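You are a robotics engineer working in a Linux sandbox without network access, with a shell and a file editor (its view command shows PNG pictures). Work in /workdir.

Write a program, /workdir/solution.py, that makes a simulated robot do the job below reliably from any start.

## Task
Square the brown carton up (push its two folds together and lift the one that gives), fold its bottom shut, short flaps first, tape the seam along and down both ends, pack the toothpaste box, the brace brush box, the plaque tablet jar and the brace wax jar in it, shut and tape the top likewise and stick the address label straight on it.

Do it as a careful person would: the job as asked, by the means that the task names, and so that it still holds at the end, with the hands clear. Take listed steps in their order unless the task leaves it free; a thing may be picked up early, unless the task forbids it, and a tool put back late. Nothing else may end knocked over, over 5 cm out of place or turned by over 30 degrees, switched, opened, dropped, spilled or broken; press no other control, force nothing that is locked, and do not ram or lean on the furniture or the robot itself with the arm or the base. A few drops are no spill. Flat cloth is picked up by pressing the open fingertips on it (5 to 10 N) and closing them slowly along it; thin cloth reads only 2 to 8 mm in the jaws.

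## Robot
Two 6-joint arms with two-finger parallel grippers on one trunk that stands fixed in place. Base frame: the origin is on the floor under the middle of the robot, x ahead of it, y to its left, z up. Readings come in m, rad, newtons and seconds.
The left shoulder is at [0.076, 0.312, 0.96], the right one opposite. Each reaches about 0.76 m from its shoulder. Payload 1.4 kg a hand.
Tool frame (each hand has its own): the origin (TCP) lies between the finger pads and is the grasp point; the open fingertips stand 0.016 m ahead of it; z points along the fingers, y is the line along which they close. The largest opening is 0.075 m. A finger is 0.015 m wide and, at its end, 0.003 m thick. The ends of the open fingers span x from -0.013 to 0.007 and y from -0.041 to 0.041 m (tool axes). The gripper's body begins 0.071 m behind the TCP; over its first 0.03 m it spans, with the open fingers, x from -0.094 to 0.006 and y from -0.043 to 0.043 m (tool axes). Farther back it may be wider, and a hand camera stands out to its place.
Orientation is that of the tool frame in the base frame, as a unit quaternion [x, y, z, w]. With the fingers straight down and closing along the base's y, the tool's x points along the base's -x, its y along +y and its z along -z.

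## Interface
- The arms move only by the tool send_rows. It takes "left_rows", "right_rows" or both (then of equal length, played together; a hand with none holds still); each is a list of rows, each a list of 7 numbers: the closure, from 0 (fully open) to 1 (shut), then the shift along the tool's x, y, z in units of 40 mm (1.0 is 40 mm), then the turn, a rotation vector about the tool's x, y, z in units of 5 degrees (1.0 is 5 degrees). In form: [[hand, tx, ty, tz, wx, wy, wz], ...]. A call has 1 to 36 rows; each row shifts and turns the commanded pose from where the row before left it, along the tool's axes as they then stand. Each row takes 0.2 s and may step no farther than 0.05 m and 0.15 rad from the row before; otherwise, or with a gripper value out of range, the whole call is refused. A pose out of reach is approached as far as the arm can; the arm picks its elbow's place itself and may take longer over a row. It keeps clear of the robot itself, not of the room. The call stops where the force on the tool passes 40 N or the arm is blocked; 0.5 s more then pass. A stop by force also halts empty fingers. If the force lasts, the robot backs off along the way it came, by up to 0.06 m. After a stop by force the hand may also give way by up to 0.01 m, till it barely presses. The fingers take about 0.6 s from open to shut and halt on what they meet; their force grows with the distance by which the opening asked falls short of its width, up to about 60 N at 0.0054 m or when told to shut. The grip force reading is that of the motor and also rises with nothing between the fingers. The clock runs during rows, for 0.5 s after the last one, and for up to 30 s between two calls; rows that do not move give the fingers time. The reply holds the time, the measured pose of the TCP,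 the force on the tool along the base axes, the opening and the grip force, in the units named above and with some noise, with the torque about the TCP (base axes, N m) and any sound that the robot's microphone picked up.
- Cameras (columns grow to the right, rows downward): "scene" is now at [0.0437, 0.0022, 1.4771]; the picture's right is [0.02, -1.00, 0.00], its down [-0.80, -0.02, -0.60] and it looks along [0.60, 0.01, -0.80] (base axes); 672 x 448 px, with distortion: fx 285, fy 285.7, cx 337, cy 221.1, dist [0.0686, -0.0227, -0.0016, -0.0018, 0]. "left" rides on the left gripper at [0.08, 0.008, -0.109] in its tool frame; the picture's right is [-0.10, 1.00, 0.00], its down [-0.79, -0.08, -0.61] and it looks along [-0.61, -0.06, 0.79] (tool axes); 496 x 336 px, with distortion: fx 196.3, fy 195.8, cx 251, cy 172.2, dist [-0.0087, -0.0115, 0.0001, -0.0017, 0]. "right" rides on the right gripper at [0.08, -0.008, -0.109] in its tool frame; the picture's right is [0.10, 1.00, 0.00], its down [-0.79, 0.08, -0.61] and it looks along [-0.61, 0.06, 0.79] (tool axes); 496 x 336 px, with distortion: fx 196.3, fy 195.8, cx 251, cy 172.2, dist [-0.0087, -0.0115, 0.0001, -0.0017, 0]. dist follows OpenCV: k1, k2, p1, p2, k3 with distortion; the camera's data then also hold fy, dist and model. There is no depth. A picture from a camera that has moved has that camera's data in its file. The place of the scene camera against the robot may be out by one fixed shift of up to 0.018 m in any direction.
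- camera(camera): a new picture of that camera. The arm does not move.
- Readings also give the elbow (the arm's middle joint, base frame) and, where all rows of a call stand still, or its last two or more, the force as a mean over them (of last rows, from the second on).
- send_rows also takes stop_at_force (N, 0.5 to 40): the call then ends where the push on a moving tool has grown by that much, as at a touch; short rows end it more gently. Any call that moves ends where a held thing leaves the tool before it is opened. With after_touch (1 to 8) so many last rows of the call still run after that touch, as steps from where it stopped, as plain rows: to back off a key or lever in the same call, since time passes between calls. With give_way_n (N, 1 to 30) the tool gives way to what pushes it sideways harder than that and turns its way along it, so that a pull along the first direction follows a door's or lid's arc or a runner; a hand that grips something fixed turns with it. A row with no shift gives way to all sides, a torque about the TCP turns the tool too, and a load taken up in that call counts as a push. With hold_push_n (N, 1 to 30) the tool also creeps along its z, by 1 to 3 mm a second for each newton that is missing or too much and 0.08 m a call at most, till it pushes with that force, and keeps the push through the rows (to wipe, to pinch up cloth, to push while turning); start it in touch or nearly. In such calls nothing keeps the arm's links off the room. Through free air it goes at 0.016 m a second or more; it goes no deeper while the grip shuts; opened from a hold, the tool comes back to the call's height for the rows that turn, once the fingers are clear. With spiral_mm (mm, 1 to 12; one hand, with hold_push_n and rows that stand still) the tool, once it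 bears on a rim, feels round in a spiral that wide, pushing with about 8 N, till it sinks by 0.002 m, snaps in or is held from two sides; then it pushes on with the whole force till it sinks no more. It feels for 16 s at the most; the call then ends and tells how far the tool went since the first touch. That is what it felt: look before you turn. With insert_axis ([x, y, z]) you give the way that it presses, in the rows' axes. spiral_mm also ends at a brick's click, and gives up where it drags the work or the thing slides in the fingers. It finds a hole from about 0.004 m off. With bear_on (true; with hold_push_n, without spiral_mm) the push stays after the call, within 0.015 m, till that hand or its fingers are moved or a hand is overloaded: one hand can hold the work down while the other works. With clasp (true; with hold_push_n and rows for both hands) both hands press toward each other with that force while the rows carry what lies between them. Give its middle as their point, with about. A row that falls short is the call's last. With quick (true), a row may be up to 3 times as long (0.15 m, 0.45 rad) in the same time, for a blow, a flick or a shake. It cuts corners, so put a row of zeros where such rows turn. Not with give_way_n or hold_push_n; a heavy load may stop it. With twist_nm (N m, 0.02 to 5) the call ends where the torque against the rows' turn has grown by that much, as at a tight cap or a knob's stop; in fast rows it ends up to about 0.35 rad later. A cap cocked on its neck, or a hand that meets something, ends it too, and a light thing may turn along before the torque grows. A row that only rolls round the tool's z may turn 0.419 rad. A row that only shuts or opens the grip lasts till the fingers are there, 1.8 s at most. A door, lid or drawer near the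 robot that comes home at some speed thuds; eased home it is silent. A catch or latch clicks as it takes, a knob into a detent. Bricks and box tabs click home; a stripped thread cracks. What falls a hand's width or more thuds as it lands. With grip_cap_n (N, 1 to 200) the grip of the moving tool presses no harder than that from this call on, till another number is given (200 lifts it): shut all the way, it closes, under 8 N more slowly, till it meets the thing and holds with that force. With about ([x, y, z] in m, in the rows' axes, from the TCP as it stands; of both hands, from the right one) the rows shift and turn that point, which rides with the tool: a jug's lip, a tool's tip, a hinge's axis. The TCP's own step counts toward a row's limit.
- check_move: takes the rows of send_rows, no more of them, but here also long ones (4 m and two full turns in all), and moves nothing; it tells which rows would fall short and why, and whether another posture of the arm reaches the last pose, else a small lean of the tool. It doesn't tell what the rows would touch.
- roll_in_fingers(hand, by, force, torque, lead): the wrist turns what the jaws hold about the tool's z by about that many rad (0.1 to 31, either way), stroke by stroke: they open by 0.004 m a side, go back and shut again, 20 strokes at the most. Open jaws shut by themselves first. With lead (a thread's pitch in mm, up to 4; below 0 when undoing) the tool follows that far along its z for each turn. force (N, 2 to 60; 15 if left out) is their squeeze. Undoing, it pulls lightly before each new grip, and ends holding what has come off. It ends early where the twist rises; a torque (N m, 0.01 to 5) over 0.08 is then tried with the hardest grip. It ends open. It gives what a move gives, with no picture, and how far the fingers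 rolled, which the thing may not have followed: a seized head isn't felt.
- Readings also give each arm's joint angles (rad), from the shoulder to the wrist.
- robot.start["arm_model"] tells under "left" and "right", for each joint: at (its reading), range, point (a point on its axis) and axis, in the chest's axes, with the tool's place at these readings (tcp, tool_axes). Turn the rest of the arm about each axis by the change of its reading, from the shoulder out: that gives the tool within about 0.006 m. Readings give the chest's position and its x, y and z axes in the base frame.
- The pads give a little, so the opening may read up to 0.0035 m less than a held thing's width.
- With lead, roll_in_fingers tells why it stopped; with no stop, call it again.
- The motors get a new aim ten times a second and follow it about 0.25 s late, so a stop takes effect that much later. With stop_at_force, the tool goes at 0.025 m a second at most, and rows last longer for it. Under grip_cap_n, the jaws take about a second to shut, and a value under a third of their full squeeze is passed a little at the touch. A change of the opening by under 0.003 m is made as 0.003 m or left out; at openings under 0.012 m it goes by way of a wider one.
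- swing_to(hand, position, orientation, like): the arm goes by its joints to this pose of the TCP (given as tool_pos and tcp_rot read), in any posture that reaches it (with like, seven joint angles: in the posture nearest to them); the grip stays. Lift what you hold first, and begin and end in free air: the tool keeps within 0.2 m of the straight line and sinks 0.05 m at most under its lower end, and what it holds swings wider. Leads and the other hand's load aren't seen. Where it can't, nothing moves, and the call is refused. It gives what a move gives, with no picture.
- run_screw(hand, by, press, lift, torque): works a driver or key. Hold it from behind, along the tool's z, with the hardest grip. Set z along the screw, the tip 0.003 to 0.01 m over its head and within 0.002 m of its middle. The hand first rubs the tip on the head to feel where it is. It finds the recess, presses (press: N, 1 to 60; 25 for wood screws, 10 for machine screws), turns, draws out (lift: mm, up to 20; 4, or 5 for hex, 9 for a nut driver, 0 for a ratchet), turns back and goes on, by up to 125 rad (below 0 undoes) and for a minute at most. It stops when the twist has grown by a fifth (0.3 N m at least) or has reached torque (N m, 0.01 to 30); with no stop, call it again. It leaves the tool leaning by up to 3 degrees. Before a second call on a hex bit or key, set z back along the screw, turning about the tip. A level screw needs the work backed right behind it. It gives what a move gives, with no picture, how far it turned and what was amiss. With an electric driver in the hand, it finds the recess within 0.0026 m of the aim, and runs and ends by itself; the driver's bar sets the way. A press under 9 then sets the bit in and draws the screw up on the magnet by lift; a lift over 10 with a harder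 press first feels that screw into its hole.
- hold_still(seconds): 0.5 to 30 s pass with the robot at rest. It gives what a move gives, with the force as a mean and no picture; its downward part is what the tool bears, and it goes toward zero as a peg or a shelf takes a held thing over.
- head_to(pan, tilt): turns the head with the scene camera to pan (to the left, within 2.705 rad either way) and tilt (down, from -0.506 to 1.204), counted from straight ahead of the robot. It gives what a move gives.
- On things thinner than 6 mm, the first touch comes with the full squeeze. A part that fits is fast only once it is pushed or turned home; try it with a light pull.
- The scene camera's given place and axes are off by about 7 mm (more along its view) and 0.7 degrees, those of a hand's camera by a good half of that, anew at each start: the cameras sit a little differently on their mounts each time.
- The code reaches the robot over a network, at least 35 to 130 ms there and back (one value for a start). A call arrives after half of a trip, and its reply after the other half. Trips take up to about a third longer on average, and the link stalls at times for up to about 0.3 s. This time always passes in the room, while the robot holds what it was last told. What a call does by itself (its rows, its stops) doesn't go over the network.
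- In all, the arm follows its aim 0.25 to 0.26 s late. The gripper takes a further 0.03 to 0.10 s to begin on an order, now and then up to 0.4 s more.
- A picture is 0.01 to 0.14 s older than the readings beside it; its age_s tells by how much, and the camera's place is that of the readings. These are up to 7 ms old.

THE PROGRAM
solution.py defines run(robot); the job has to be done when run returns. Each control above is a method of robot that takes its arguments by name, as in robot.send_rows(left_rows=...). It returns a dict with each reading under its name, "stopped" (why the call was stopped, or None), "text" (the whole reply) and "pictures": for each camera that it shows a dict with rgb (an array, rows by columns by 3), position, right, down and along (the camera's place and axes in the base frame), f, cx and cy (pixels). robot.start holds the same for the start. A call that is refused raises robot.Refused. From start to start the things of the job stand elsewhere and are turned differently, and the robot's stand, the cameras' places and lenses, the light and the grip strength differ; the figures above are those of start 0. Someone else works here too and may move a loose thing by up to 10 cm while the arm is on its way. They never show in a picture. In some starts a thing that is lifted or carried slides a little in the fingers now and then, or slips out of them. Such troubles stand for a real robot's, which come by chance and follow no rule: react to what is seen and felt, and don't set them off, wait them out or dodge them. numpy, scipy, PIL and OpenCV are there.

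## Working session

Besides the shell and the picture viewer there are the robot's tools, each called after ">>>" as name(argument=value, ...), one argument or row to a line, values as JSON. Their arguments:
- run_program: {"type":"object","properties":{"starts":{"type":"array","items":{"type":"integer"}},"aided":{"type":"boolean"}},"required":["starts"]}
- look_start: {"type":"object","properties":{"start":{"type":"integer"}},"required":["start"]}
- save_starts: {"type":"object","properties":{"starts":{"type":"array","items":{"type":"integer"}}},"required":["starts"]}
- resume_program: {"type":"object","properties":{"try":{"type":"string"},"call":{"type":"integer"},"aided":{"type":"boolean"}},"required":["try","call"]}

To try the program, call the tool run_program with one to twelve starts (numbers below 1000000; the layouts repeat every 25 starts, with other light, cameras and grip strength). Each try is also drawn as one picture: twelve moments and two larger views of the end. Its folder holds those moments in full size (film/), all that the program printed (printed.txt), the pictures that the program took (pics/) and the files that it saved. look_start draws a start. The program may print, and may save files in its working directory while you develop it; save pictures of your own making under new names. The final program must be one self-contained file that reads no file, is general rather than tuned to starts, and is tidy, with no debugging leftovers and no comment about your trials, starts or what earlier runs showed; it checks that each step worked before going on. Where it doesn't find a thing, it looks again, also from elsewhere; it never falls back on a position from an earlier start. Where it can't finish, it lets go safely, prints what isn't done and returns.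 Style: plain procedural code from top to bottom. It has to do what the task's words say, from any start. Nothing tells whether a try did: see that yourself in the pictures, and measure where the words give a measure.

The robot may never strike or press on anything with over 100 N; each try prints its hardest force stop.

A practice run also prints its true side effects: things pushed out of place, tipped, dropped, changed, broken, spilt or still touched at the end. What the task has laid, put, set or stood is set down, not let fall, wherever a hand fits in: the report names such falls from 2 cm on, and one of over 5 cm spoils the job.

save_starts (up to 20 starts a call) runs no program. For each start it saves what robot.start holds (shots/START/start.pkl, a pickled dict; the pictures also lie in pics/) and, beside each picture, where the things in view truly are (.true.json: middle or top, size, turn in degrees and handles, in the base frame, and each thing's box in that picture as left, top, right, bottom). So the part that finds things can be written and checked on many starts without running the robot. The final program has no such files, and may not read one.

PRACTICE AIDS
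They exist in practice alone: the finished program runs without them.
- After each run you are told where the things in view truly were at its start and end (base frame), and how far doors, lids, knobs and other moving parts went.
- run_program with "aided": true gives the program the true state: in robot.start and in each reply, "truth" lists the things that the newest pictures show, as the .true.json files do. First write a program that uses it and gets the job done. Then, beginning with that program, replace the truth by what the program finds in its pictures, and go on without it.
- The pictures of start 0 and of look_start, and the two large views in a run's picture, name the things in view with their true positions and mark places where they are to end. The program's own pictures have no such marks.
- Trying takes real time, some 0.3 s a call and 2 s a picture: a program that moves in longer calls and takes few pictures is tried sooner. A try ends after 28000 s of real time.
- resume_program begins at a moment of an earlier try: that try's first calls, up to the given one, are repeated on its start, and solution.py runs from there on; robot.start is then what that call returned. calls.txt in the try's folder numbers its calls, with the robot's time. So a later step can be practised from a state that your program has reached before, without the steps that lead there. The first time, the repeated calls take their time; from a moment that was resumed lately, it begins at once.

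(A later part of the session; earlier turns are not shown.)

```bash
cd /workdir && sed -n 1,470p dev/job.py
```

```text
def within(box, v, u, height):
    """A point given by its place over the carton's footprint and its height over the table."""
    return box.c + rz(box.yaw) @ V(v, u, height)


def relative(box, point):
    return (point - box.c) @ rz(box.yaw)


def outside(points, box, half=(0.0735, 0.1035)):
    """How far points lie from a rectangle on the table, by default the footprint of the standing carton."""
    return np.linalg.norm(np.maximum(abs(relative(box, points))[..., :2] - half, 0), axis=-1)


# ---------------------------------------------------------------- finding the carton, and calibrating on it

def sample(view, points):
    """Log colours at these points of the room."""
    uv = pixels(view, points).astype(np.float32)
    colours = cv2.remap(view.log, uv.reshape(-1, uv.shape[-2], 2), None, cv2.INTER_LINEAR)
    return colours.reshape(*uv.shape[:-1], 3)


def faces(box):
    """Points spread over the carton's panels."""
    quads, shares = carton_quads(box), np.linspace(0.08, 0.92, 4)
    return np.concatenate([quads[:, 0] + a * (quads[:, 1] - quads[:, 0]) + b * (quads[:, 3] - quads[:, 0])
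                           for a in shares for b in shares])


def unevenness(view, points):
    """How far the colours at these points are from being one and the same brown, or tape."""
    colours = sample(view, points)
    warmth = colours[..., 0] - colours[..., 2]
    middle = np.median(warmth, axis=-1)
    off = warmth - middle[..., None]
    return np.where(S.taped & (off > 0.28), 0, np.minimum(abs(off), 0.1)).mean(-1) + (abs(middle - 0.65) > 0.35)


def likely_places(view, box, reach, turn):
    """Places around the expected one at which the carton's outline would hold the most even brown."""
    steps = np.arange(-reach, reach + 0.001, 0.012)
    shifts = np.array([V(x, y, 0) for x in steps for y in steps])
    points, ranked = faces(box) - box.c, []
    for yaw in np.arange(-turn, turn + 1, 5):
        uneven = unevenness(view, box.c + shifts[:, None] + points @ rz(yaw).T)
        ranked.append((uneven.min(), *shifts[uneven.argmin(), :2], yaw))
    return [changed(box, np.r_[t[1:], np.zeros(5)]) for t in sorted(ranked)[:4]]


def expect(box, place=0.012, yaw=4.0, skew=2.0, flaps=3.0):
    """Follow the carton anew from this guess, with these doubts."""
    S.box = S.guess = box
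    follow(np.r_[place, place, yaw, skew, np.broadcast_to(flaps, 4)])


def accept(result):
    believe(result)
    S.box = changed(S.guess, S.x[N:])


def find_carton(*guesses, reach=0.12, turn=20, **doubts):
    """With the arms out of the way, search the scene picture for the carton in any of the guessed states."""
    rest()
    view, results = look("scene"), []
    for box in [box for guess in guesses for box in [guess] + likely_places(view, guess, reach, turn)]:
        expect(box, **doubts)
        result = sight(view, shape_of(box))
        view.p, view.R = camera_pose("scene", view.picture, result.x)
        results.append((result.score - 800 * unevenness(view, faces(changed(box, result.x[N:]))), result, box))
    _, result, box = max(results, key=lambda entry: entry[0]); say("  scene", [f"{e[0]:.0f}/{e[1].score:.0f}" for e in results], f"{result.share:.2f}")
    require(result.share > 0.4, "the carton is not to be seen as it should be")
    expect(box, **doubts)
    accept(result)
    S.view = develop("scene", view.picture)
    return S.box


def glance(side, view=None):
    """Improve what is known of the carton and of this arm from its camera. Tells whether the carton was there."""
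    result = sight(view or look(side), shape_of(S.guess))
    there = result.count > 30 and result.share > 0.24
    if there:
        accept(result)
    return there


def facing(target, R, distance):
    """The pose from which a hand's camera has the target just above its fingertips."""
    return target - distance * unit(R @ V(-0.36, 0, 1)) - R @ V(0.08, 0, -0.109), R, JAWS


def correct(measure, measured, doubt):
    """A Kalman step for a direct measurement."""
    H = np.array([(measure(S.x + step) - measure(S.x)) / 1e-4 for step in 1e-4 * np.eye(len(S.x))]).T
    gain = np.linalg.solve(H @ S.P @ H.T + doubt ** 2 * np.eye(len(H)), H @ S.P).T
    believe(SimpleNamespace(x=S.x + gain @ (measured - measure(S.x)), P=S.P - gain @ H @ S.P))


def calibrate_mount(side, views):
    """Place a hand's camera by its open fingertips, the only dark things that all its views share."""
    def expected(x):
        (offset, mount), x = S.mount[side], x[FIRST[side]:]
        corners = np.array([V(0.005, y, TIP) for y in (-0.039, 0.039)])
        return pixels(views[0], corners, (offset + x[9:12], turned(x[12:15]) @ mount)).ravel()

    light, found = np.max([view.rgb[..., 0] for view in views], axis=0).astype(np.float32), []
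    for u, v in np.rint(expected(S.x)).astype(int).reshape(2, 2):
        patch = cv2.resize(light[v - 18:v + 22, u - 22:u + 22], None, fx=4, fy=4, interpolation=cv2.INTER_CUBIC)
        dark = patch < (np.percentile(patch, 4) + np.percentile(patch[:40], 30)) / 2
        labels = cv2.connectedComponents(dark.astype(np.uint8))[1]
        rows, columns = np.nonzero(labels == np.bincount(labels[-8:][dark[-8:]], minlength=2).argmax())
        top = rows < rows.min() + 5
        found += [u - 22 + (columns[top].mean() - 1.5) / 4, v - 18 + (rows.min() - 2) / 4]
    error = found - expected(S.x)
    if abs(error).max() < 17 and abs(error[1] - error[3]) < 3.5:
        correct(expected, V(*found), 0.7)


def calibrate():
    """Find the flat carton, then learn each arm's joint offsets from three views of it."""
    box = find_carton(carton(V(0.45, 0.03), 0, 178, lying=True), reach=0.2, turn=30, skew=0.2, flaps=0.3)
    S.tint["scene"] = np.median(sample(S.view, faces(box)), axis=0)
    for side, s in MIRROR.items():
        views = []
        for azimuth, tilt, roll in ((40, 22, 0), (65, 30, 75), (45, 25, -65)):
            swing(**{side: facing(within(box, 0, -0.07, 0), lean(azimuth * s, tilt, roll * s), 0.32)}, wait=1)
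            views.append(look(side))
        rest(side)
        calibrate_mount(side, views)
        require(sum(glance(side, view) for view in views) > 1, "the carton was not to be seen from the hand")
        S.tint[side] = np.median([np.median(sample(view, faces(S.box)[::2]), axis=0) for view in views], axis=0)


# ---------------------------------------------------------------- finding the other things by their colours

# Each test takes red over green, green over blue and lightness, all as logarithms and relative to the carton.
COLOURS = {
    "red": lambda a, b, light: (a > 0.42) & (b < 0.12),
    "orange": lambda a, b, light: (a > 0.1) & (a < 0.5) & (b > 0.25),
    "purple": lambda a, b, light: (a > -0.1) & (b < -0.6),
    "green": lambda a, b, light: (a < -0.42) & (b > -0.22),
    "blue": lambda a, b, light: (a < -0.27) & (b < -0.48) & (b < 0.6 * a - 0.1),
    "dark": lambda a, b, light: (b < -0.25) & (a > -0.5) & (light < -0.25),
    "white": lambda a, b, light: (b < -0.15) & (light > 0.25),
    "not wood": lambda a, b, light: b < -0.15,
}
CELL = 0.0015


def coloured(view, colour, points):
    c = sample(view, points) - S.tint[view.name]
    return COLOURS[colour](c[..., 0] - c[..., 1], c[..., 1] - c[..., 2], c.mean(-1)) & (c.mean(-1) > -2.5)


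def colour_map(view, colour, height, middle, half):
    """Where a level square shows the colour, with x along the columns, and the place of its first cell."""
    xs, ys = middle[:2, None] + np.arange(-half, half, CELL)
    points = np.stack(np.broadcast_arrays(xs, ys[:, None], TABLE + height), -1)
    return coloured(view, colour, points).astype(np.uint8), points[0, 0, :2]


def morphed(mask, operation, width):
    return cv2.morphologyEx(mask, operation, cv2.getStructuringElement(cv2.MORPH_ELLIPSE, (int(width / CELL) | 1,) * 2))


def patch(view, colour, height, sides, near, reach, join=0.005, yaw=0):
    """The patch of a colour, this high over the table and near a place and yaw, whose sides are most like those given."""
    mask, origin = colour_map(view, colour, height, near, reach + sides[0])
    for operation, width in ((cv2.MORPH_OPEN, 0.004), (cv2.MORPH_CLOSE, join), (cv2.MORPH_OPEN, min(sides[1] / 4, 0.018))):
        mask = morphed(mask, operation, width)
        contours = cv2.findContours(mask, cv2.RETR_EXTERNAL, cv2.CHAIN_APPROX_NONE)[0]
        cv2.drawContours(mask, contours, -1, 1, cv2.FILLED)
    found = []
    for contour in contours:
        corners = cv2.boxPoints(cv2.minAreaRect(contour)) * CELL + origin
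        short, long = sorted(corners[[0, 2]] - corners[1], key=size)
        misfit = max(abs(size(long) - sides[0]), abs(size(short) - sides[1])) / (0.012 + 0.12 * sides[0])
        if misfit < 1 and size(corners.mean(0) - near[:2]) < reach:
            found.append(SimpleNamespace(c=on_table(corners.mean(0)), yaw=yaw + wrap(heading(long) - yaw, 180), misfit=misfit))
    return min(found, key=lambda thing: thing.misfit, default=None)


def see_gun(view, near, reach):
    """The lying gun, by the middle of its handle. Its yaw points from the handle to the roller."""
    return patch(view, "red", 0.029, (0.133, 0.03), near.c, reach, yaw=near.yaw)


def survey():
    """Note where the tray, the gun, the label feeder and the table's front edge are."""
    view, c = develop("scene", S.view.picture), S.box.c
    S.tray = patch(view, "not wood", 0.008, (0.282, 0.172), c + 0.24 * Y, 0.2)
    S.home = see_gun(view, SimpleNamespace(c=c - 0.33 * Y, yaw=0), 0.3)
    S.feeder = patch(view, "dark", 0.0375, (0.16, 0.155), c - 0.48 * Y, 0.25, join=0.012)
    require(S.tray and S.home and S.feeder, "the tray, the tape gun and the label feeder are not all to be seen")
    line = on_table(S.tray.c) - np.arange(0.15, 0.3, CELL)[:, None] * X
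    S.front = line[coloured(view, "not wood", line).argmax(), 0]
    S.gun = S.home


def plan():
    """Choose where the carton is squared up, where it is stood and packed, and where its long flaps are folded and taped."""
    S.spot = on_table(V(max(0.39, S.tray.c[0] - 0.1), S.tray.c[1] - 0.245))
    S.stand = on_table(V(max(0.42, S.tray.c[0] - 0.11), min(S.spot[1], 0.03)))
    S.bench = carton(V(min(S.tray.c[0] + 0.045, 0.465), min(S.tray.c[1] - 0.25, 0.02)), 54, 90)


# ---------------------------------------------------------------- the tape gun

# Places in the gun's axes, from the middle of its handle: x toward the roller, y toward the roll, z up as it lies.
ROLLER, HUB, WEIGHT = V(0.233, -0.032, 0), V(0.122, 0.03, 0), V(0.112, 0.016, -0.004)
GRASPS = {"plain": (V(0.007, 0, -0.002), rot(Y, -20) @ DOWN), "reversed": (V(0.047, 0, -0.002), rot(Y, -20) @ DOWN @ rz(180))}


def lying(gun, lift=0.0):
    """The place of the roller and the axes of a gun on the table."""
    return gun.c + rz(gun.yaw) @ ROLLER + (0.029 + lift) * Z, rz(gun.yaw)


def holding(roller, G, force=(0, 0, 0), carried=1.0, grasp=None):
    """The way point at which the held gun has this roller place and these axes, and pushes with a force."""
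    offset, R = grasp or S.grasp
    loads = (4 * carried * Z, roller + G @ (WEIGHT - ROLLER)), (V(*force), roller)
    return loaded("right", roller + G @ (offset - ROLLER), G @ R, *loads)


def held_gun():
    (p, R), (offset, turn) = pose("right"), S.grasp
    return p + R @ turn.T @ (ROLLER - offset), R @ turn.T


def take_gun(way):
    """Grip the handle of the lying gun and lift it."""
    def over(lift):
        return (*holding(*lying(S.gun, lift), carried=0, grasp=GRASPS[way]), 0.055)

    for _ in range(4):
        swing(right=over(0.1), wait=1)
        gun = see_gun(look("right"), S.gun, 0.15)
        if gun and size(gun.c - S.gun.c) < 0.02:
            break
        if not gun:
            rest()
            gun = see_gun(look("scene"), S.gun, 0.4)
        require(gun, "the tape gun is not to be seen")
        S.gun = gun
    S.gun = gun
    go(right=[over(0.05), over(0)], step=0.015)
    grip("right", 0)
    require(0.017 < opening("right") < 0.026, "the tape gun's handle was missed")
    S.grasp = GRASPS[way]
    S.pivot["right"] = S.grasp[1].T @ (ROLLER - S.grasp[0])
    go(right=holding(*lying(gun, 0.015)), step=0.01)
    go(right=[holding(*lying(gun, 0.08)), aloft(gun)], step=0.025)


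def aloft(place):
    """The gun flat above a place, higher than the label feeder and a little away from the carton."""
    roller, G = lying(place, 0.1)
    return holding(roller - 0.04 * Y, G)


def lay_gun(place):
    swing(right=aloft(place))
    go(right=[holding(*lying(place, lift)) for lift in (0.08, 0.012)], step=0.03)
    go(right=holding(*lying(place, -0.002), carried=0), step=0.005)
    S.gun, S.grasp, S.pivot["right"] = place, None, TIP * Z
    grip("right", 0.055, wait=2)
    go(right=(aim("right")[0] + 0.1 * Z, None))


def put_gun_back():
    take_gun("plain")
    lay_gun(S.home)


def parking_place():
    """A free place where the gun lies across the arm, so that the wrist can take it in either grasp."""
    def beside(c, half):
        return outside(points, SimpleNamespace(c=c, yaw=0), half)

    discs = np.array([V(-0.065, 0, 0), V(0, 0, 0), V(0.06, 0, 0), HUB, V(0.19, -0.01, 0), ROLLER])
    radii, ranked = V(0.05, 0.04, 0.035, 0.058, 0.03, 0.02), []
    for x in np.arange(0.25, 0.59, 0.015):
        for y in np.arange(-0.52, -0.2, 0.015):
            for across in (67, 76, 85, 94, 103):
                gun = SimpleNamespace(c=on_table(V(x, y)), yaw=heading(V(x - 0.06, y + 0.3)) + across)
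                points = gun.c + discs @ rz(gun.yaw).T
                gaps = np.min([beside(S.bench.c, 0) - 0.127, beside(S.bench.c - 0.05 * X, (0.12, 0.105)),
                               beside(S.feeder.c - 0.01 * X, (0.075, 0.064)), S.tray.c[0] + 0.19 - points[:, 0]], axis=0)
                margin = min((gaps - radii).min(), points[3, 0] - S.front - 0.05, 0.035)
                ranked.append((margin - 0.0004 * abs(across - 85) - 0.01 * size(points[3] - S.gun.c), gun))
    for _, gun in sorted(ranked, key=lambda entry: -entry[0]):
        if min(room("right", *holding(*lying(gun, lift), grasp=grasp)) for grasp in GRASPS.values() for lift in (0, 0.1)) > 5:
            return gun
    raise Trouble("there is no room to turn the tape gun")


# ---------------------------------------------------------------- squaring the carton up

def slide(points, goals, turns, force):
    """Press both shut hands on the carton at two points and slide them to two goals."""
    swing(**{s: at(s, points[s] + 0.09 * Z, turns[s], gap=0) for s in SIDES})
    go(**{s: at(s, points[s] + 0.02 * Z, turns[s]) for s in SIDES})
    go(**{s: [at(s, points[s] - 0.002 * Z, turns[s]), at(s, points[s], turns[s], -force * Z)] for s in SIDES}, step=0.005)
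    lag = {s: np.zeros(3) for s in SIDES}
    for share in (0.34, 0.67, 1, 1, 1):
        wanted = goals(share)
        go(**{s: at(s, wanted[s] + lag[s], turns[s], -force * Z) for s in SIDES}, step=0.01)
        errors = {s: (wanted[s] - tips(s)) * V(1, 1, 0) for s in SIDES}
        lag = {s: lag[s] + 0.8 * errors[s] for s in SIDES}
        if share == 1 and max(map(size, errors.values())) < 0.004:
            break
    go(**{s: at(s, tips(s), turns[s], -force / 2 * Z) for s in SIDES}, step=0.012)
    go(**{s: at(s, tips(s) + 0.06 * Z, turns[s]) for s in SIDES}, step=0.02)


def drag(box, c, yaw, spots, turns, force):
    """Slide the carton to a place and yaw by pressing on two spots of it."""
    def goals(share):
        moved = carton(box.c + share * (c - box.c), box.yaw + share * (yaw - box.yaw), box.skew)
        return {s: within(moved, *spots[s]) for s in SIDES}
    slide(goals(0), goals, turns, force)
    box.c, box.yaw = on_table(c), yaw


def make_room():
    """Bring the gun and the flat carton apart, so that a hand fits at each fold."""
    behind = S.spot[0] + 0.13 - (S.gun.c + rz(S.gun.yaw) @ HUB)[0]
    beside = S.gun.c[1] + 0.066 * abs(sin(S.gun.yaw)) - (S.spot[1] - 0.335)
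    if behind > 0.012 or beside > 0.008:
        take_gun("plain")
        lay_gun(SimpleNamespace(c=on_table(V(S.gun.c[0] + max(behind, 0), min(S.gun.c[1], S.spot[1] - 0.335))), yaw=0))
    for _ in range(3):
        box = find_carton(S.box, skew=0.2, flaps=0.3)
        if size(box.c - S.spot) < 0.012 and abs(box.yaw) < 4:
            return
        drag(box, S.spot, 0, {"left": (0, 0.04, 0.01), "right": (0, -0.17, 0.012)},
             {"left": lean(-45, 15), "right": lean(20, 15)}, 4)


def square_up():
    """The left hand stops the left fold. The right one pushes the right fold toward it, lifts it and overbends it."""
    box = S.box
    G, x = rz(box.yaw), -0.035
    RL, RR = G @ lean(-90, 26, -90), G @ lean(90, 19.5, 90)

    def stop(push, down=18):
        return at("left", within(box, x, 0.111, 0.002), RL, G @ V(0, -push, -down))

    def arc(angle, push, down=0, tilt=19.5, along=0):
        risen = V(0, WIDTH * (1 - cos(angle)), WIDTH * sin(angle) - 0.005)
        force = push * unit(V(0, WIDTH + LENGTH, 0) - risen) + V(0, along, -down)
        return at("right", within(box, *(start + risen)), G @ lean(90, tilt, 90), G @ force)

    def risen():
        return relative(box, tips("right"))[2] - start[2]

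    swing(left=at("left", within(box, x, 0.114, 0.07), RL, gap=0), right=at("right", within(box, x, -0.266, 0.08), RR, gap=0.015))
    go(left=at("left", within(box, x, 0.112, 0.018), RL), right=at("right", within(box, x, -0.266, 0.018), RR), step=0.02)
    go(left=at("left", within(box, x, 0.111, 0.002), RL, 4 * RL[:, 2]),
       right=at("right", within(box, x, -0.266, 0.002), RR, 3 * RR[:, 2]), step=0.005)
    go(left=stop(0), step=0.005)
    height = relative(box, tips("right"))[2]; tr("table", mm(relative(box, tips("left"))), mm(relative(box, tips("right"))))
    go(right=at("right", within(box, x, -0.238, height - 0.002), RR, G @ V(0, 3, -3)), step=0.005)
    start = V(x, relative(box, tips("left"))[1] - 0.353, height)
    go(left=stop(4), right=arc(2, 7, 2), step=0.005)
    start[1] = relative(box, tips("right"))[1]; tr("2", mm(relative(box, tips("left"))), mm(relative(box, tips("right"))))
    go(left=stop(5), right=arc(8, 7), step=0.005)
    go(left=stop(12), right=arc(10, 18), step=0.01, turn=2.3); tr("10", mm(relative(box, tips("right"))))
    require(relative(box, tips("right"))[1] < start[1] + 0.025, "the finger slipped off the carton's fold")
    go(right=arc(20, 17), step=0.006, turn=2.3); tr("20", mm(relative(box, tips("right"))))
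    require(relative(box, tips("right"))[1] < start[1] + 0.035, "the finger slipped off the carton's fold")
    go(left=stop(7), right=[arc(26, 14), arc(32, 11), arc(45, 8)], step=0.01, turn=2.3); tr("45", mm(relative(box, tips("right"))))
    go(left=stop(4, 14), right=[arc(58, 6, 0, 23), arc(70, 5, 0, 27), arc(80, 4.5, 0, 31), arc(90, 4.5, 0, 31), arc(95, 4, 3, 31)],
       step=0.012, turn=2.3); tr("95", mm(relative(box, tips("right"))))
    go(left=[at("left", within(box, x, 0.135, 0.04), RL), at("left", within(box, x, 0.25, 0.12), RL),
             at("left", within(box, x, 0.33, 0.2), G @ lean(-90, 10, -90))], step=0.03)
    go(right=[arc(105, 0, 5, 31, 1)] + [arc(angle, 0, 3, 31) for angle in (115, 125, 133, 139)], step=0.012); tr("139", mm(relative(box, tips("right"))))
    go(right=[arc(angle, 0, 1, 31) for angle in (130, 120, 110, 100)] + [at("right", within(box, x, -0.085, 0.19), G @ lean(90, 35, 90))],
       step=0.015)
    box = find_carton(carton(box.c, box.yaw, 98, lying=True), skew=5)
    require(box.skew < 106, "the carton did not stay square")


def pinching(slant, pitch):
    """Jaws that close across a level flap from the front left, then pitched down toward the far side."""
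    return rot(Y, pitch) @ lean(-slant, 90, 90)


def stand_up(lower):
    """Pinch the uppermost near flap of the lying carton and swing the carton onto its far end."""
    box, yaw = S.box, 10
    G, spot = rz(box.yaw), V(-0.095, 0.01, 0)
    roof, R = carton_quads(box)[0].mean(0), rz(box.yaw) @ pinching(47, 30)
    middle, goal = roof - 0.0718 * Z, S.stand
    foot = HINGE[0] + (BOARD if lower else FLAP[0])

    def swung(share, clear=0.012, over=0):
        c, B = middle + share * (goal - middle), rz(box.yaw + share * (yaw - box.yaw))
        c[2] = TABLE + foot * sin(90 * share) + 0.0735 * cos(90 * share) + clear
        return at("left", c + B @ rot(Y, 90 * share) @ (spot + 0.0718 * Z), B @ pinching(47, max(30, 90 * share + over)))

    swing(left=at("left", roof + G @ (spot + V(-0.05, 0.02, 0.06)), R, gap=0.056), wait=1)
    require(glance("left") and size(S.box.c - box.c) < 0.012, "the carton has moved")
    go(left=[at("left", roof + G @ (spot + shift), R) for shift in (V(-0.04, 0.015, -0.008), V(0, 0, -0.008))], step=0.015)
    go(left=at("left", roof + G @ (spot + V(0.004, 0, 0.012)), R, gap=0.015), step=0.005)
    grip("left", 0, cap=20); tr("pinched", opening("left"))
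    go(left=[swung(share) for share in (0.1, 0.2, 0.33, 0.5)] + [swung(share, 0.02, 8) for share in (0.65, 0.8, 1)], step=0.015, turn=5.7); tr("hang")
    go(left=swung(1, -0.002), step=0.005, turn=2.3); tr("down")
    grip("left", 0.05)
    p, R = aim("left")
    go(left=(p - 0.07 * R[:, 2], R), step=0.02)
    find_carton(carton(goal, yaw, box.skew, lower=lower), reach=0.06, skew=3)


def inspect():
    """Look at the standing carton from both hands."""
    for side, s in MIRROR.items():
        swing(**{side: facing(within(S.box, 0, 0, 0.12), lean(50 * s, 25), 0.33)}, wait=1)
        require(glance(side), "the carton has moved")


# ---------------------------------------------------------------- folding the flaps

FAR, LEFT, NEAR, RIGHT = range(4)


def crease(box, flap):
    """The middle of a flap's crease, on the inner face, and the directions out of the carton and along the crease."""
    a, b = carton_quads(box)[3 * flap + 1, :2]
    out = np.cross(unit(b - a), Z)
    return (a + b) / 2 - out * BOARD / 2, out, unit(b - a)


def leading(R, normal, gap):
    """From between the fingertips to the edge that touches a surface with this normal: a pad's, if the jaws are open."""
    facing = np.clip(5 * normal @ R, -1, 1)
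    return R @ V(-0.0015 - 0.0065 * facing[0], facing[1] * (gap / 2 if gap else -0.003), 0)


def on_flap(side, flap, R, angle, reach, push=0.0, clear=0.0, inward=0.0, lift=0.0, gap=0.0):
    """Fingertips on a flap's outer face, this far from the crease, pushing across it and level inward.

    Short flaps are pushed a little toward the long diagonal, which squares a skewed carton instead of collapsing it.
    """
    c, out, along = crease(S.box, flap)
    c = c + flap % 2 * 0.0012 * (S.box.skew - 90) * along
    normal, radial = out * cos(angle) + Z * sin(angle), Z * cos(angle) - out * sin(angle)
    point = c + reach * radial + (BOARD + clear) * normal - leading(R, normal, gap) + lift * Z
    line = unit((S.box.c - c) * V(1, 1, 0))
    return at(side, point, R, (push * cos(angle) + inward) * line - push * sin(angle) * Z, gap)


def felt_angle(side, flap, near):
    """The angle of the flap that this hand's tips lie on."""
    c, out, _ = crease(S.box, flap)
    d = tips(side) + leading(pose(side)[1], out * cos(near) + Z * sin(near), S.gap[side]) - c
    d = V(d[2], -d @ out)
    return wrap(heading(d) - 80) + 80 + np.degrees(np.arcsin(min(BOARD / size(d), 1)))


def toward(flap, tilt, roll=0):
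    """A hand that leans in over a flap from outside."""
    return lean(S.box.yaw + 90 * flap + 180, tilt, roll)


def break_crease(side, flap, R, gap, push, brace):
```

```bash
cd /workdir && sed -n 470,920p dev/job.py
```

```text
def break_crease(side, flap, R, gap, push, brace):
    """Bend a fresh crease, pushing harder as long as it resists. brace(force) is the other hand's way point."""
    other, angle, most = SIDES[side == "left"], 0, push + 6
    go(**{side: on_flap(side, flap, R, 0, 0.057, gap=gap), other: brace(0)}, step=0.005)
    for _ in range(10):
        force = push * np.interp(angle, [20, 50], [1, 0.65])
        go(**{side: on_flap(side, flap, R, angle + 12, 0.057, force, gap=gap), other: brace(force * cos(angle + 12))}, step=0.005)
        before, angle = angle, felt_angle(side, flap, angle); tr(f"bend {flap} {force:.1f} {angle:.0f}", mm(relative(S.box, tips(side))), mm(relative(S.box, tips(other))))
        if angle > 58:
            return
        if angle < before + 7:
            push = min(push + 1.5, most)
    raise Trouble("a flap does not fold")


def fold_short_flaps():
    """Break one crease after the other with the pads of open jaws, then overbend both flaps so that they rest level."""
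    flaps, G = {"left": LEFT, "right": RIGHT}, rz(S.box.yaw)
    turns = {s: G @ rot(Y, -25) @ G.T @ toward(flaps[s], 12, 90 * MIRROR[s]) for s in SIDES}

    def astride(side, angle, reach, **how):
        return on_flap(side, flaps[side], turns[side], angle, reach, gap=0.055, **how)

    def way(side, angle, **how):
        tilt = np.interp(angle, [55, 90, 115, 135, 150, 168], [50, 40, 35, 28, 21, 15])
        return on_flap(side, flaps[side], toward(flaps[side], tilt), angle, 0.048, **how)

    swing(**{s: astride(s, 0, 0.057, clear=0.02, lift=0.05) for s in SIDES})
    go(right=astride("right", 0, 0.057, clear=0.018), left=astride("left", 0, 0.026, clear=0.018), step=0.02)
    break_crease("right", RIGHT, turns["right"], 0.055, 6, lambda force: astride("left", 0, 0.026, inward=force))
    go(right=[astride("right", 50, 0.055), astride("right", 35, 0.05, clear=0.004), astride("right", 35, 0.024, clear=0.006)],
       left=[astride("left", 0, 0.026), astride("left", 0, 0.035, clear=0.01), astride("left", 0, 0.057, clear=0.01)], step=0.01)
    break_crease("left", LEFT, turns["left"], 0.055, 6, lambda force: astride("right", 35, 0.024, inward=force))
    go(left=[astride("left", 45, 0.055), astride("left", 30, 0.057, clear=0.01), astride("left", 30, 0.057, clear=0.01, lift=0.05)],
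       right=[astride("right", 35, 0.024), astride("right", 30, 0.04, clear=0.01), astride("right", 30, 0.057, clear=0.01, lift=0.05)], step=0.012); tr("broken")
    S.box.skew = np.clip(S.box.skew, 86, 94)
    swing(**{s: way(s, 30, clear=0.02, lift=0.05) for s in SIDES})
    go(**{s: way(s, 30, clear=0.015) for s in SIDES}, step=0.02)
    go(**{s: [way(s, 35)] + [way(s, angle, push=3) for angle in (55, 70, 85, 100, 120)] for s in SIDES}, step=0.006); tr("120", [round(felt_angle(s, flaps[s], 120)) for s in SIDES])
    go(**{s: [way(s, 135, push=4), way(s, 150, push=5), way(s, 168, push=6)] for s in SIDES}, step=0.004); tr("168", [round(felt_angle(s, flaps[s], 160)) for s in SIDES])
    go(**{s: [way(s, angle) for angle in (155, 140, 120, 100, 80)] + [way(s, 70, clear=0.015, lift=0.07)] for s in SIDES}, step=0.01)
    box = S.box
    box = find_carton(carton(box.c, box.yaw, box.skew, (0, 87, 0, 87), box.lower), reach=0.04, flaps=(3, 8, 3, 8))
    require(min(box.upper[[LEFT, RIGHT]]) > 76, "the short flaps do not stay down")


def turn_carton(c, yaw):
    """Carry the standing carton to a place and yaw by its near flap."""
    box = S.box

    def way(share, lift=0.0, gap=None):
        moved = changed(box, np.r_[share * (c - box.c)[:2], share * (yaw - box.yaw), np.zeros(5)])
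        middle, out, along = crease(moved, NEAR)
        return at("left", middle + out * BOARD / 2 - 0.01 * along + (0.042 + lift) * Z, rz(moved.yaw) @ pinching(45, 90), gap=gap)

    swing(left=way(0, 0.07, 0.05), wait=1)
    require(glance("left") and size(S.box.c - box.c) < 0.012, "the carton has moved")
    go(left=way(0), step=0.015)
    grip("left", 0.015)
    grip("left", 0, cap=25)
    go(left=[way(share, 0.003) for share in (0.25, 0.5, 0.75, 1)], step=0.012, turn=4)
    go(left=way(1, -0.001), step=0.005)
    grip("left", 0.045, wait=3)
    go(left=way(1, 0.07), step=0.02)
    find_carton(carton(c, yaw, box.skew, box.upper, box.lower), reach=0.04)


def along_seam(tilt):
    """The left hand leaning in over the carton's left end, with its jaws across the seam."""
    return lean(S.box.yaw - 90, tilt)


def fold_long_flaps():
    """Fold the near flap; hold it, the short flaps and the carton down in open jaws; fold the far flap."""
    RL, RR, cradle = along_seam(30), toward(NEAR, 50, -90), toward(NEAR, 35, -90)

    def far(angle, reach, **how):
        return on_flap("left", FAR, RL, angle, reach, gap=0.04, **how)

    def near(angle, reach, **how):
        return on_flap("right", NEAR, RR, angle, reach, **how)

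    def hold(lift=0.0, away=0.0, down=0.0, inward=0.0):
        c, out, _ = crease(S.box, NEAR)
        point = c + (0.003 + away - 0.025 * cos(35)) * out + (0.004 + lift - 0.025 * sin(35)) * Z
        return at("right", point, cradle, -inward * out - down * Z, gap=0.05)

    swing(left=far(0, 0.057, clear=0.018, lift=0.05), right=near(0, 0.057, clear=0.03, lift=0.04))
    go(left=far(0, 0.026, clear=0.018), right=near(0, 0.057, clear=0.018), step=0.02)
    break_crease("right", NEAR, RR, 0, 8, lambda force: far(0, 0.026, inward=force))
    go(right=[near(80, 0.05, push=5), near(90, 0.045, push=8)], left=[far(0, 0.026), far(0, 0.035, clear=0.01)], step=0.005); tr("near down")
    go(right=[near(70, 0.045, clear=0.005), hold(0.05, 0.015)], left=far(0, 0.057, clear=0.01), step=0.01, wait=2)
    go(right=[hold(0.02, 0.012, 3), hold(0.003, 0.008, 10), hold(down=14)], step=0.005); tr("cradle", mm(relative(S.box, tips("right"))))
    break_crease("left", FAR, RL, 0.04, 8, lambda force: hold(down=14, inward=0.8 * force))
    go(left=[far(75, 0.05, push=5), far(90, 0.045, push=9)], right=hold(down=12), step=0.005); tr("far down", round(felt_angle("left", FAR, 90)))
    go(left=[far(70, 0.04, clear=0.005), far(50, 0.05, clear=0.01), far(50, 0.05, clear=0.02, lift=0.05)],
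       right=[hold(0.01, 0.005, 5), hold(0.04, 0.015), hold(0.09, 0.03)], step=0.01)
    box = S.box
    box = find_carton(carton(box.c, box.yaw, box.skew, (50, 88, 50, 88), box.lower), reach=0.04, flaps=(10, 3, 10, 3))
    require(min(box.upper[[FAR, NEAR]]) > 35, "the long flaps do not stay folded")


# ---------------------------------------------------------------- taping

END = LENGTH / 2 + BOARD + 0.012


def on_top(v, u, height=0.0):
    """A point over the shut long flaps."""
    return within(S.box, v, u, crease(S.box, FAR)[0][2] - TABLE + BOARD + height)


def rolling(u, height, pitch, along=0.0, down=0.0, v=0.0):
    """The upright gun with its roller's axle at this place by the seam and its handle pitched forward."""
    G = rz(S.box.yaw)
    axes = G @ rot(X, -pitch) @ np.array([[0, 0, -1], [0, -1, 0], [-1, 0, 0]])
    return holding(on_top(v, u, height), axes, G @ V(0, along, -down))


def aside():
    """The upright gun beside the carton, where it can be turned over."""
    return rolling(-0.16, TABLE + 0.19 - on_top(0, 0)[2], 0, v=-0.11)


def straddle(height, down=0.0):
    """The left hand's open jaws on both long flaps."""
    return at("left", on_top(0, 0.065, height), along_seam(35), -down * Z, 0.07)


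def steady(height, down=0.0, v=0.05):
    """The shut left hand on the far flap, out of the gun's way."""
    return at("left", on_top(v, 0.02, height), lean(-82, 60, -30), -down * Z, 0)


def tape_first_end():
    """Shut the long flaps with the left hand and roll the tape up the right end."""
    swing(right=aside())
    go(right=[rolling(-0.16, -0.01, 0, v=-0.04), rolling(-END - 0.02, -0.055, -8)], step=0.03)
    swing(left=straddle(0.1), wait=1)
    require(glance("left"), "the carton has moved")
    go(left=straddle(0.04), step=0.015)
    go(left=[straddle(0.025, 2), straddle(0.012, 8), straddle(0, 16)], step=0.005); tr("straddle", mm(relative(S.box, tips("left") - on_top(0, 0) + S.box.c)))
    S.heard = []
    go(right=[rolling(-END + 0.003, -0.055, -8), rolling(-END, -0.055, -8, 6)], step=0.004); tr("press", *where())
    go(right=[rolling(-END, -0.02, -8, 6, -0.5), rolling(-END, -0.012, -8, 5)], step=0.004); tr("up", *where())
    go(right=[rolling(-END - 0.003, -0.011, -8), rolling(-END - 0.003, 0.006, -5), rolling(-END + 0.006, 0.02, -3), rolling(-0.096, 0.02, 0)],
       step=0.005)


def tape_seam():
    """Roll along the seam; halfway the tape holds the flaps and the left hand moves aside."""
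    go(right=[rolling(-0.096, 0.008, 0), rolling(-0.096, 0.01, 0, 0, 6)], step=0.004); tr("land", *where())
    go(right=rolling(-0.015, 0.01, 0, 0.5, 6), step=0.006); tr("mid", *where())
    go(left=[straddle(0.004, 8), straddle(0.008), straddle(0.05)], step=0.008)
    go(left=[at("left", on_top(0.08, 0.1, 0.06), along_seam(45), gap=0), steady(0.05, v=0.12)])
    go(right=[rolling(0.03, 0.01, 15, 0, 6), rolling(0.08, 0.01, 45, 0, 6)], step=0.006, turn=3); tr("late", *where())
    go(left=[steady(0.03), steady(0.01)], step=0.015)
    go(left=[steady(0), steady(0, 14)], step=0.005); tr("hold", mm(relative(S.box, tips("left") - on_top(0, 0) + S.box.c)))
    go(right=rolling(0.098, 0.01, 52, 0.3, 6), step=0.004); tr("end", *where())


def tape_second_end():
    """Roll down the left end, then pitch the gun back till its blade cuts the tape."""
    top = (held_gun()[0] - on_top(0, 0))[2] - 0.012
    go(right=[rolling(0.1, top + 0.014, 52), rolling(END + 0.006, top + 0.008, 52), rolling(END + 0.006, top - 0.009, 52)], step=0.004); tr("edge", *where())
    go(right=[rolling(END, top - 0.009, 52, -1), rolling(END, top - 0.011, 52, -4), rolling(END, top - 0.014, 52, -6, 0.5),
              rolling(END, -0.059, 52, -6, 0.5)], step=0.004); tr("down", *where())
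    for pitch in (42, 32, 22):
        go(right=rolling(END + 0.0004 * (45 - pitch), -0.057, pitch, -3), step=0.004, turn=2); tr("cut", pitch, *where())
        if S.heard[-1:] == ["snap"]:
            break
    go(right=[rolling(END + 0.012, -0.057, pitch), rolling(END + 0.025, -0.057, 40)], step=0.01); tr("off", *where())
    go(left=[steady(0.003, 6), steady(0.008), steady(0.06, v=0.09)], step=0.008)
    rest("left")
    go(right=[rolling(END + 0.03, 0.06, 30), rolling(0, 0.08, 10), aside()], step=0.03)


def tape():
    """One strip up the right end, along the seam and down the left end, while the left hand holds the carton."""
    if S.gun is S.home or abs(S.gun.yaw) < 30:
        take_gun("plain")
        lay_gun(parking_place()); say("park", mm(S.gun.c), round(S.gun.yaw))
    take_gun("reversed")
    tape_first_end()
    tape_seam()
    tape_second_end()
    lay_gun(S.gun)
    box, S.taped = S.box, True
    find_carton(carton(box.c, box.yaw, box.skew, (90, 90, 90, 90), box.lower), reach=0.04, flaps=(5, 1, 5, 1))


# ---------------------------------------------------------------- turning the carton over

def bring_round(c, yaw):
    """Turn and slide the shut carton by two corners of its top."""
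    for _ in range(4):
        box = S.box
        if size(box.c - c) < 0.015 and abs(box.yaw - yaw) < 5:
            return
        height = on_top(0, 0)[2] - TABLE
        drag(box, c, yaw, {"left": (0.045, 0.075, height), "right": (-0.045, -0.075, height)}, {"left": lean(-45, 30), "right": lean(40, 30)}, 3)
        find_carton(box, reach=0.06, turn=30, flaps=1)
    raise Trouble("the carton does not slide round")


def tumble():
    """Clasp the upturned carton by its ends, off its middle, so that it swings onto its far side when lifted."""
    box = S.box
    G, offset, start = rz(box.yaw), 0.042, 0.116

    def clasp(*stages):
        return {side: [at(side, within(box, v, -s * (LENGTH / 2 + BOARD + clear), height),
                          G @ rot(Y, roll) @ lean(72 * s, 83, 90 * s), s * force * G[:, 1], 0)
                       for v, height, clear, force, roll in stages] for side, s in MIRROR.items()}

    swing(**clasp((-offset, 0.2, 0.05, 0, 0)))
    go(**clasp((-offset, start + 0.03, 0.03, 0, 0), (-offset, start, 0.02, 0, 0)), step=0.02)
    go(**clasp((-offset, start, -0.003, 0, 0), (-offset, start, 0, 7, 0)), step=0.004); tr("clasp", *[mm(relative(box, tips(s))) for s in SIDES])
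    for stage in ((0.015 - offset, start + 0.025, 0, 7, 0), (0.025 - offset, 0.175, 0, 7, 10), (0.015 - offset, 0.185, 0, 7, 25), (-offset, 0.18, 0, 7, 30), (-offset, 0.14, 0, 7, 20), (-offset, 0.0715 + offset, 0, 7, 10)):
        go(**clasp(stage), step=0.006, turn=3); tr("tumble", *[mm(relative(box, tips(s))) for s in SIDES])
    go(**clasp((-offset, 0.0715 + offset, 0, 0, 10), (-offset, 0.0715 + offset, 0.025, 0, 10)), step=0.006)
    go(**clasp((-offset, 0.2, 0.06, 0, 0)))
    find_carton(carton(within(box, 0.01 - offset, 0, 0), box.yaw, 180 - box.skew, lower=90, lying=True), reach=0.08, skew=1)


# ---------------------------------------------------------------- packing

def article(name, colour, sides, off_middle, dip, place, hand):
    """A thing to pack: how far off its middle it is gripped and how its free end dips, where the fingertips let go and how they point."""
    return SimpleNamespace(name=name, colour=colour, sides=V(*sides), off_middle=off_middle, dip=dip, place=place, hand=hand)


# The boxes lie across the carton and the jars stand near its middle, where the short flaps swing clear of them.
ITEMS = (article("toothpaste box", "blue", (0.125, 0.036, 0.03), 0.038, 8, (-0.035, -0.016, 0.040), (0, 0)),
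         article("brace brush box", "green", (0.09, 0.045, 0.022), 0.032, 22, (-0.037, -0.062, 0.046), (0, 16)),
         article("plaque tablet jar", "purple", (0.038, 0.038, 0.04), 0, 0, (0.013, 0.033, 0.042), (-90, 0)),
         article("brace wax jar", "orange", (0.042, 0.042, 0.032), 0, 0, (-0.038, 0.036, 0.038), (0, 0)))
SQUARE = np.array([(-0.5, -0.5), (0.5, -0.5), (0.5, 0.5), (-0.5, 0.5)])
DISC = np.array([(cos(a) / 2, sin(a) / 2) for a in range(0, 360, 20)])


def postures(item):
    """How an item may rest: its sides, its outline, the outline of its top's coloured part, and its yaw."""
    length, width, height = item.sides
    if item.off_middle:
        return ([(item.sides, SQUARE, SQUARE * (1, 0.58) + (0, 0.21), yaw) for yaw in range(0, 360, 3)]
                + [(V(length, height, width), SQUARE, SQUARE, yaw) for yaw in range(0, 180, 3)])
    return [(item.sides, DISC, DISC, None)] + [(V(height, width, width), SQUARE, SQUARE, yaw) for yaw in range(0, 180, 10)]


def match_item(view, item, middle, sides, foot, top, yaw):
    """Colour on the item's top counts for a place, colour around its silhouette against it, print on its white strip for it."""
    half, height, G = int(sides[0] / 2 / CELL) + 14, 0.004 + sides[2], rz(yaw or 0)
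    mask, origin = colour_map(view, item.colour, height, middle, half * CELL + 0.025)
    rim, face = (points * sides[:2] @ G[:2, :2].T for points in (foot, top))
    silhouette = np.r_[rim, rim + (view.p[:2] - middle - rim) * sides[2] / (view.p[2] - TABLE)]
    template = np.full((2 * half + 1,) * 2, -1, np.float32)
    for points, value in ((silhouette, 0), (rim, -1), (face, 1)):
        cv2.fillConvexPoly(template, cv2.convexHull(np.rint(16 * (points / CELL + half)).astype(np.int32)), value, shift=4)
    _, score, _, cell = cv2.minMaxLoc(cv2.matchTemplate(morphed(mask, cv2.MORPH_CLOSE, 0.006).astype(np.float32), template, cv2.TM_CCORR))
    c = on_table(origin + (V(*cell) + half) * CELL)
    score = score / (template > 0).sum() - 0.1 * (sides is not item.sides)
    if top is not foot:
        strip = c + height * Z + np.linspace(V(-0.45, -0.29, 0), V(0.45, -0.29, 0), 60) * sides @ G.T
        score += min(sample(view, strip).mean(1).std(), 0.2) - 0.1
    return SimpleNamespace(c=c, yaw=yaw, sides=sides, score=score)


def see_item(view, item, near, reach):
    """The item, if it is to be seen outside the carton near this place."""
    mask, origin = colour_map(view, item.colour, item.sides[2], near, reach + item.sides[0])
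    mask = morphed(morphed(mask, cv2.MORPH_CLOSE, 0.006), cv2.MORPH_OPEN, 0.007)
    stats, middles = cv2.connectedComponentsWithStats(morphed(mask, cv2.MORPH_CLOSE, 0.022))[2:]
    found = []
    for area, middle in zip(stats[1:, 4] * CELL ** 2 / item.sides[:2].prod(), middles[1:] * CELL + origin):
        point = on_table(middle, 0.03)
        free = outside(point, S.box) > 0.012 and not hidden(view.p, point[None], carton_quads(S.box))[0]
        if free and 0.25 < area < 3.5 and size(middle - near[:2]) < reach:
            found += [match_item(view, item, middle, *posture) for posture in postures(item)]
    return max((match for match in found if match.score > 0.45), key=lambda match: match.score, default=None)


def eased(side, point, R, axis=None):
    """R, tilted away from the robot about an axis as little as lets the wrist reach the point."""
    if axis is None:
        axis = rz(heading(point - V(0.06, -0.3 * MIRROR[side], 0))) @ Y
    return max((rot(axis, -tilt) @ R for tilt in range(0, 46, 3)), key=lambda Q: min(room(side, point - TIP * Q[:, 2], Q), 6))


BITE, OVER = 0.0105, 0.215


def approach(item, lying):
    """The azimuth of the hand that takes an item with most room to the carton and in the wrist."""
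    def merit(azimuth):
        ends = lying.c + np.array([V(-0.12, 0, 0), V(0.1, 0, 0), V(0, 0.05, 0), V(0, -0.05, 0)]) @ rz(azimuth).T
        wrist = room("left", lying.c + 0.04 * Z, lean(azimuth, 0))
        return min(outside(ends, S.box).min(), 0.02) + 0.002 * min(wrist, 10) - 0.00005 * abs(wrap(azimuth + 90 * bool(item.off_middle)))

    return max(range(-90, 91, 30) if lying.yaw is None else (lying.yaw, lying.yaw + 180), key=merit)


def locate(item):
    """Find the item in the scene picture, then from above with the left hand's camera."""
    near = None
    for _ in range(4):
        if near is None:
            rest()
            near = see_item(look("scene"), item, S.tray.c - 0.1 * Y, 0.45)
            require(near, f"the {item.name} is not to be seen")
        swing(left=facing(near.c + near.sides[2] * Z, eased("left", near.c + 0.1 * Z, lean(approach(item, near), 0)), 0.21), wait=1)
        before, near = near, see_item(look("left"), item, near.c, 0.15)
        if near and size(near.c - before.c) < 0.03:
            return near
    raise Trouble(f"the {item.name} is not to be seen from the hand")


def pick(item):
    """Take the item by its upper edge, a box near one end, and lift it above the flaps. Gives how it lay."""
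    lying = locate(item); say("  item", mm(lying.c), lying.yaw, round(lying.score, 2), mm(lying.sides))
    azimuth, (_, width, height) = approach(item, lying), lying.sides
    lying.bite = BITE if item.off_middle or lying.yaw is None else width / 2 + 0.004
    point = lying.c - (item.off_middle + 0.0015) * rz(azimuth)[:, 0] + (0.004 + height - lying.bite) * Z

    def over(lift):
        return at("left", point + lift * Z, eased("left", point + lift * Z, lean(azimuth, item.dip)))

    go(left=(*over(0.05)[:2], min(width + 0.028, JAWS)), step=0.03)
    go(left=[over(0.025), over(0)], step=0.01); tr("at", mm(tips("left") - point))
    grip("left", 0, cap=15, wait=8)
    require(abs(opening("left") - width + 0.002) < 0.006, f"the {item.name} was missed"); tr("held", mm(opening("left")))
    go(left=over(0.02), step=0.008)
    go(left=[over(lift) for lift in np.linspace(0.06, TABLE + OVER - point[2], 4)], step=0.02)
    return lying


def overhang(view, item, lying):
    """How much farther than intended the held box reaches out from the fingertips toward the camera."""
    reach, bottom = np.arange(0.05, 0, -0.001), lying.sides[2] - lying.bite
    points = np.stack(np.broadcast_arrays(reach[:, None], np.linspace(-0.01, 0.01, 7), bottom), -1)
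    seen = coloured(view, item.colour, tips("left") + points @ (pose("left")[1] @ rot(Y, item.dip)).T)
    return reach[(seen.mean(1) > 0.3).argmax()] - (item.sides[0] / 2 - item.off_middle - 0.0015)


def pack(item):
    """Carry an item over the flaps, lower it as deep as the hand goes and let it go."""
    def way(height, shift=0.0):
        point, (azimuth, roll) = within(S.box, item.place[0] + shift, item.place[1], height), item.hand
        return at("left", point, eased("left", point, lean(S.box.yaw + azimuth, 0) @ rot(X, roll * min(1, (OVER - height) / 0.06))))

    lying = pick(item)
    halfway = between(aim("left"), way(OVER), 0.5, TIP * Z)
    go(left=[(halfway[0] + 0.005 * Z, halfway[1]), way(OVER)], step=0.025, turn=5, wait=1)
    view = look("left")
    require(glance("left", view), "the carton has moved")
    shift = np.clip(overhang(view, item, lying), -0.015, 0.008) if item.off_middle else 0; say("  shift", mm(shift))
    heights = np.linspace(OVER, item.place[2], 7)
    go(left=[way(height, shift) for height in heights], step=0.01, turn=4); tr("low", mm(relative(S.box, tips("left"))), mm(opening("left"))); look("left")
    require(opening("left") > lying.sides[1] - 0.008, f"the {item.name} has slipped out")
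    grip("left", opening("left") + 0.012)
    go(left=[way(height, shift) for height in heights[::-1]], step=0.02)


def packed(item):
    """Look down into the carton for the item's colour."""
    point = within(S.box, 0, -0.02, OVER + 0.015)
    swing(left=at("left", point, eased("left", point, lean(S.box.yaw - 90, 0)), gap=JAWS), wait=2)
    floor = np.array([within(S.box, v, u, 0.035) for v in np.arange(-0.066, 0.067, 0.003) for u in np.arange(-0.096, 0.097, 0.003)])
    area = coloured(look("left"), item.colour, floor).sum() * 0.003 ** 2; say("  area", round(area / item.sides[:2].prod(), 2))
    return area > 0.2 * item.sides[:2].prod()


# ---------------------------------------------------------------- the label

LABEL, PINCH = (0.102, 0.066), 0.036


def see_label(view, height, near, reach, yaw=0):
    return patch(view, "white", height, LABEL, near, reach, join=0.008, yaw=yaw)


def pinch_at(point, yaw, pitch, gap=None, offset=np.zeros(3), twist=0):
    """Jaws across the label's end, which points along yaw and down by pitch, and sits in them with an offset and twist."""
    A = rz(yaw) @ rot(Y, pitch) @ rz(-twist)
    return at("right", point - A @ offset, A @ lean(-35, 90, 90), gap=gap)


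def take_label():
    """Pinch the end of the label that stands out of the feeder and lift it off."""
    near = S.feeder.c - 0.03 * X
    for _ in range(4):
        swing(right=facing(near + 0.075 * Z, lean(-20, 10), 0.2), wait=1)
        label = see_label(look("right"), 0.075, near, 0.14)
        if not label:
            rest()
            near = (see_label(look("scene"), 0.075, S.feeder.c, 0.2) or SimpleNamespace(c=near)).c
        elif size(label.c - near) > 0.03:
            near = label.c
        else:
            break
    require(label, "the label is not to be seen on its feeder"); say("  label", mm(label.c), round(label.yaw, 1))

    def end(x, y, z, pitch, gap=None):
        return pinch_at(label.c + rz(label.yaw) @ V(x - PINCH, y, 0.075 + z), label.yaw, pitch, gap)

    swing(right=end(-0.025, 0.01, 0.06, 48, 0.04))
    go(right=[end(-0.015, 0.005, 0.006, 48), end(0, 0, -0.003, 48)], step=0.01)
    go(right=end(-0.001, 0, 0.004, 48, 0.015), step=0.004)
    grip("right", 0, cap=20); tr("pinched", opening("right"))
    go(right=[end(-0.015, 0, 0.03, 55), end(-0.02, 0, 0.12, 55)], step=0.006)


def seen_from(view, point, A):
    """The view in a frame in which the plane through a point with the axes A is the table top, and the point its origin."""
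    return SimpleNamespace(**{**vars(view), "p": (view.p - point) @ A + TABLE * Z, "R": A.T @ view.R})


def stick_label():
    """Land the label's free end on the near flap and lower the rest. The left hand pins it while the right one pulls off."""
    def arc(angle, pitch, lift=-0.003, length=LABEL[0] / 2 + PINCH, ahead=0.0):
        point = on_top(-0.03, ahead + LABEL[0] / 2 - length * cos(angle), length * sin(angle) + lift)
        return pinch_at(point, S.box.yaw + 90, pitch, offset=offset, twist=twist)

    def dab(u, height=0.0, down=0.0):
        return at("left", on_top(-0.03, u, height), along_seam(40), -down * Z, 0.03)

    offset, twist = np.zeros(3), 0
    swing(left=facing(on_top(0, 0.05), along_seam(20), 0.28), wait=1)
    require(glance("left"), "the carton has moved")
    go(left=facing(on_top(-0.03, 0.09, 0.07), along_seam(20), 0.25))
    swing(right=arc(65, 62, 0.025, ahead=0.06), wait=3)
    A = rz(S.box.yaw + 90) @ rot(Y, 66)
    label = see_label(seen_from(look("left"), tips("right") + PINCH * A[:, 0], A), 0, np.zeros(3), 0.03)
    require(label, "the label is not in the fingers"); say("  in hand", mm(label.c), round(label.yaw, 1))
    offset, twist = V(*label.c[:2], 0) + PINCH * (X - rz(label.yaw)[:, 0]), label.yaw
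    go(right=arc(65, 62, 0.02), step=0.012)
    go(right=[arc(65, 62, 0.012), arc(62, 60), arc(50, 55), arc(35, 50), arc(20, 45), arc(10, 42)], step=0.005); tr("laid", *lab())
    swing(left=dab(0.03, 0.05))
    go(left=[dab(0.012, 0.015), dab(0.008, -0.001), dab(0.008, 0, 11)], step=0.005); tr("pinned", *lab())
    grip("right", 0.015)
    go(right=arc(6, 42, 0, 0.128), step=0.005); tr("pulled", *lab())
    go(right=arc(25, 50, 0, 0.15), step=0.01)
    rest("right")
    go(left=[dab(0.008, 0, 4), dab(0.008, 0.012)], step=0.006)
    for u in (-0.04, -0.014, 0.038):
        go(left=[dab(u, 0.012), dab(u, -0.001), dab(u, 0, 5), dab(u, 0.012)], step=0.006)
    rest()
```

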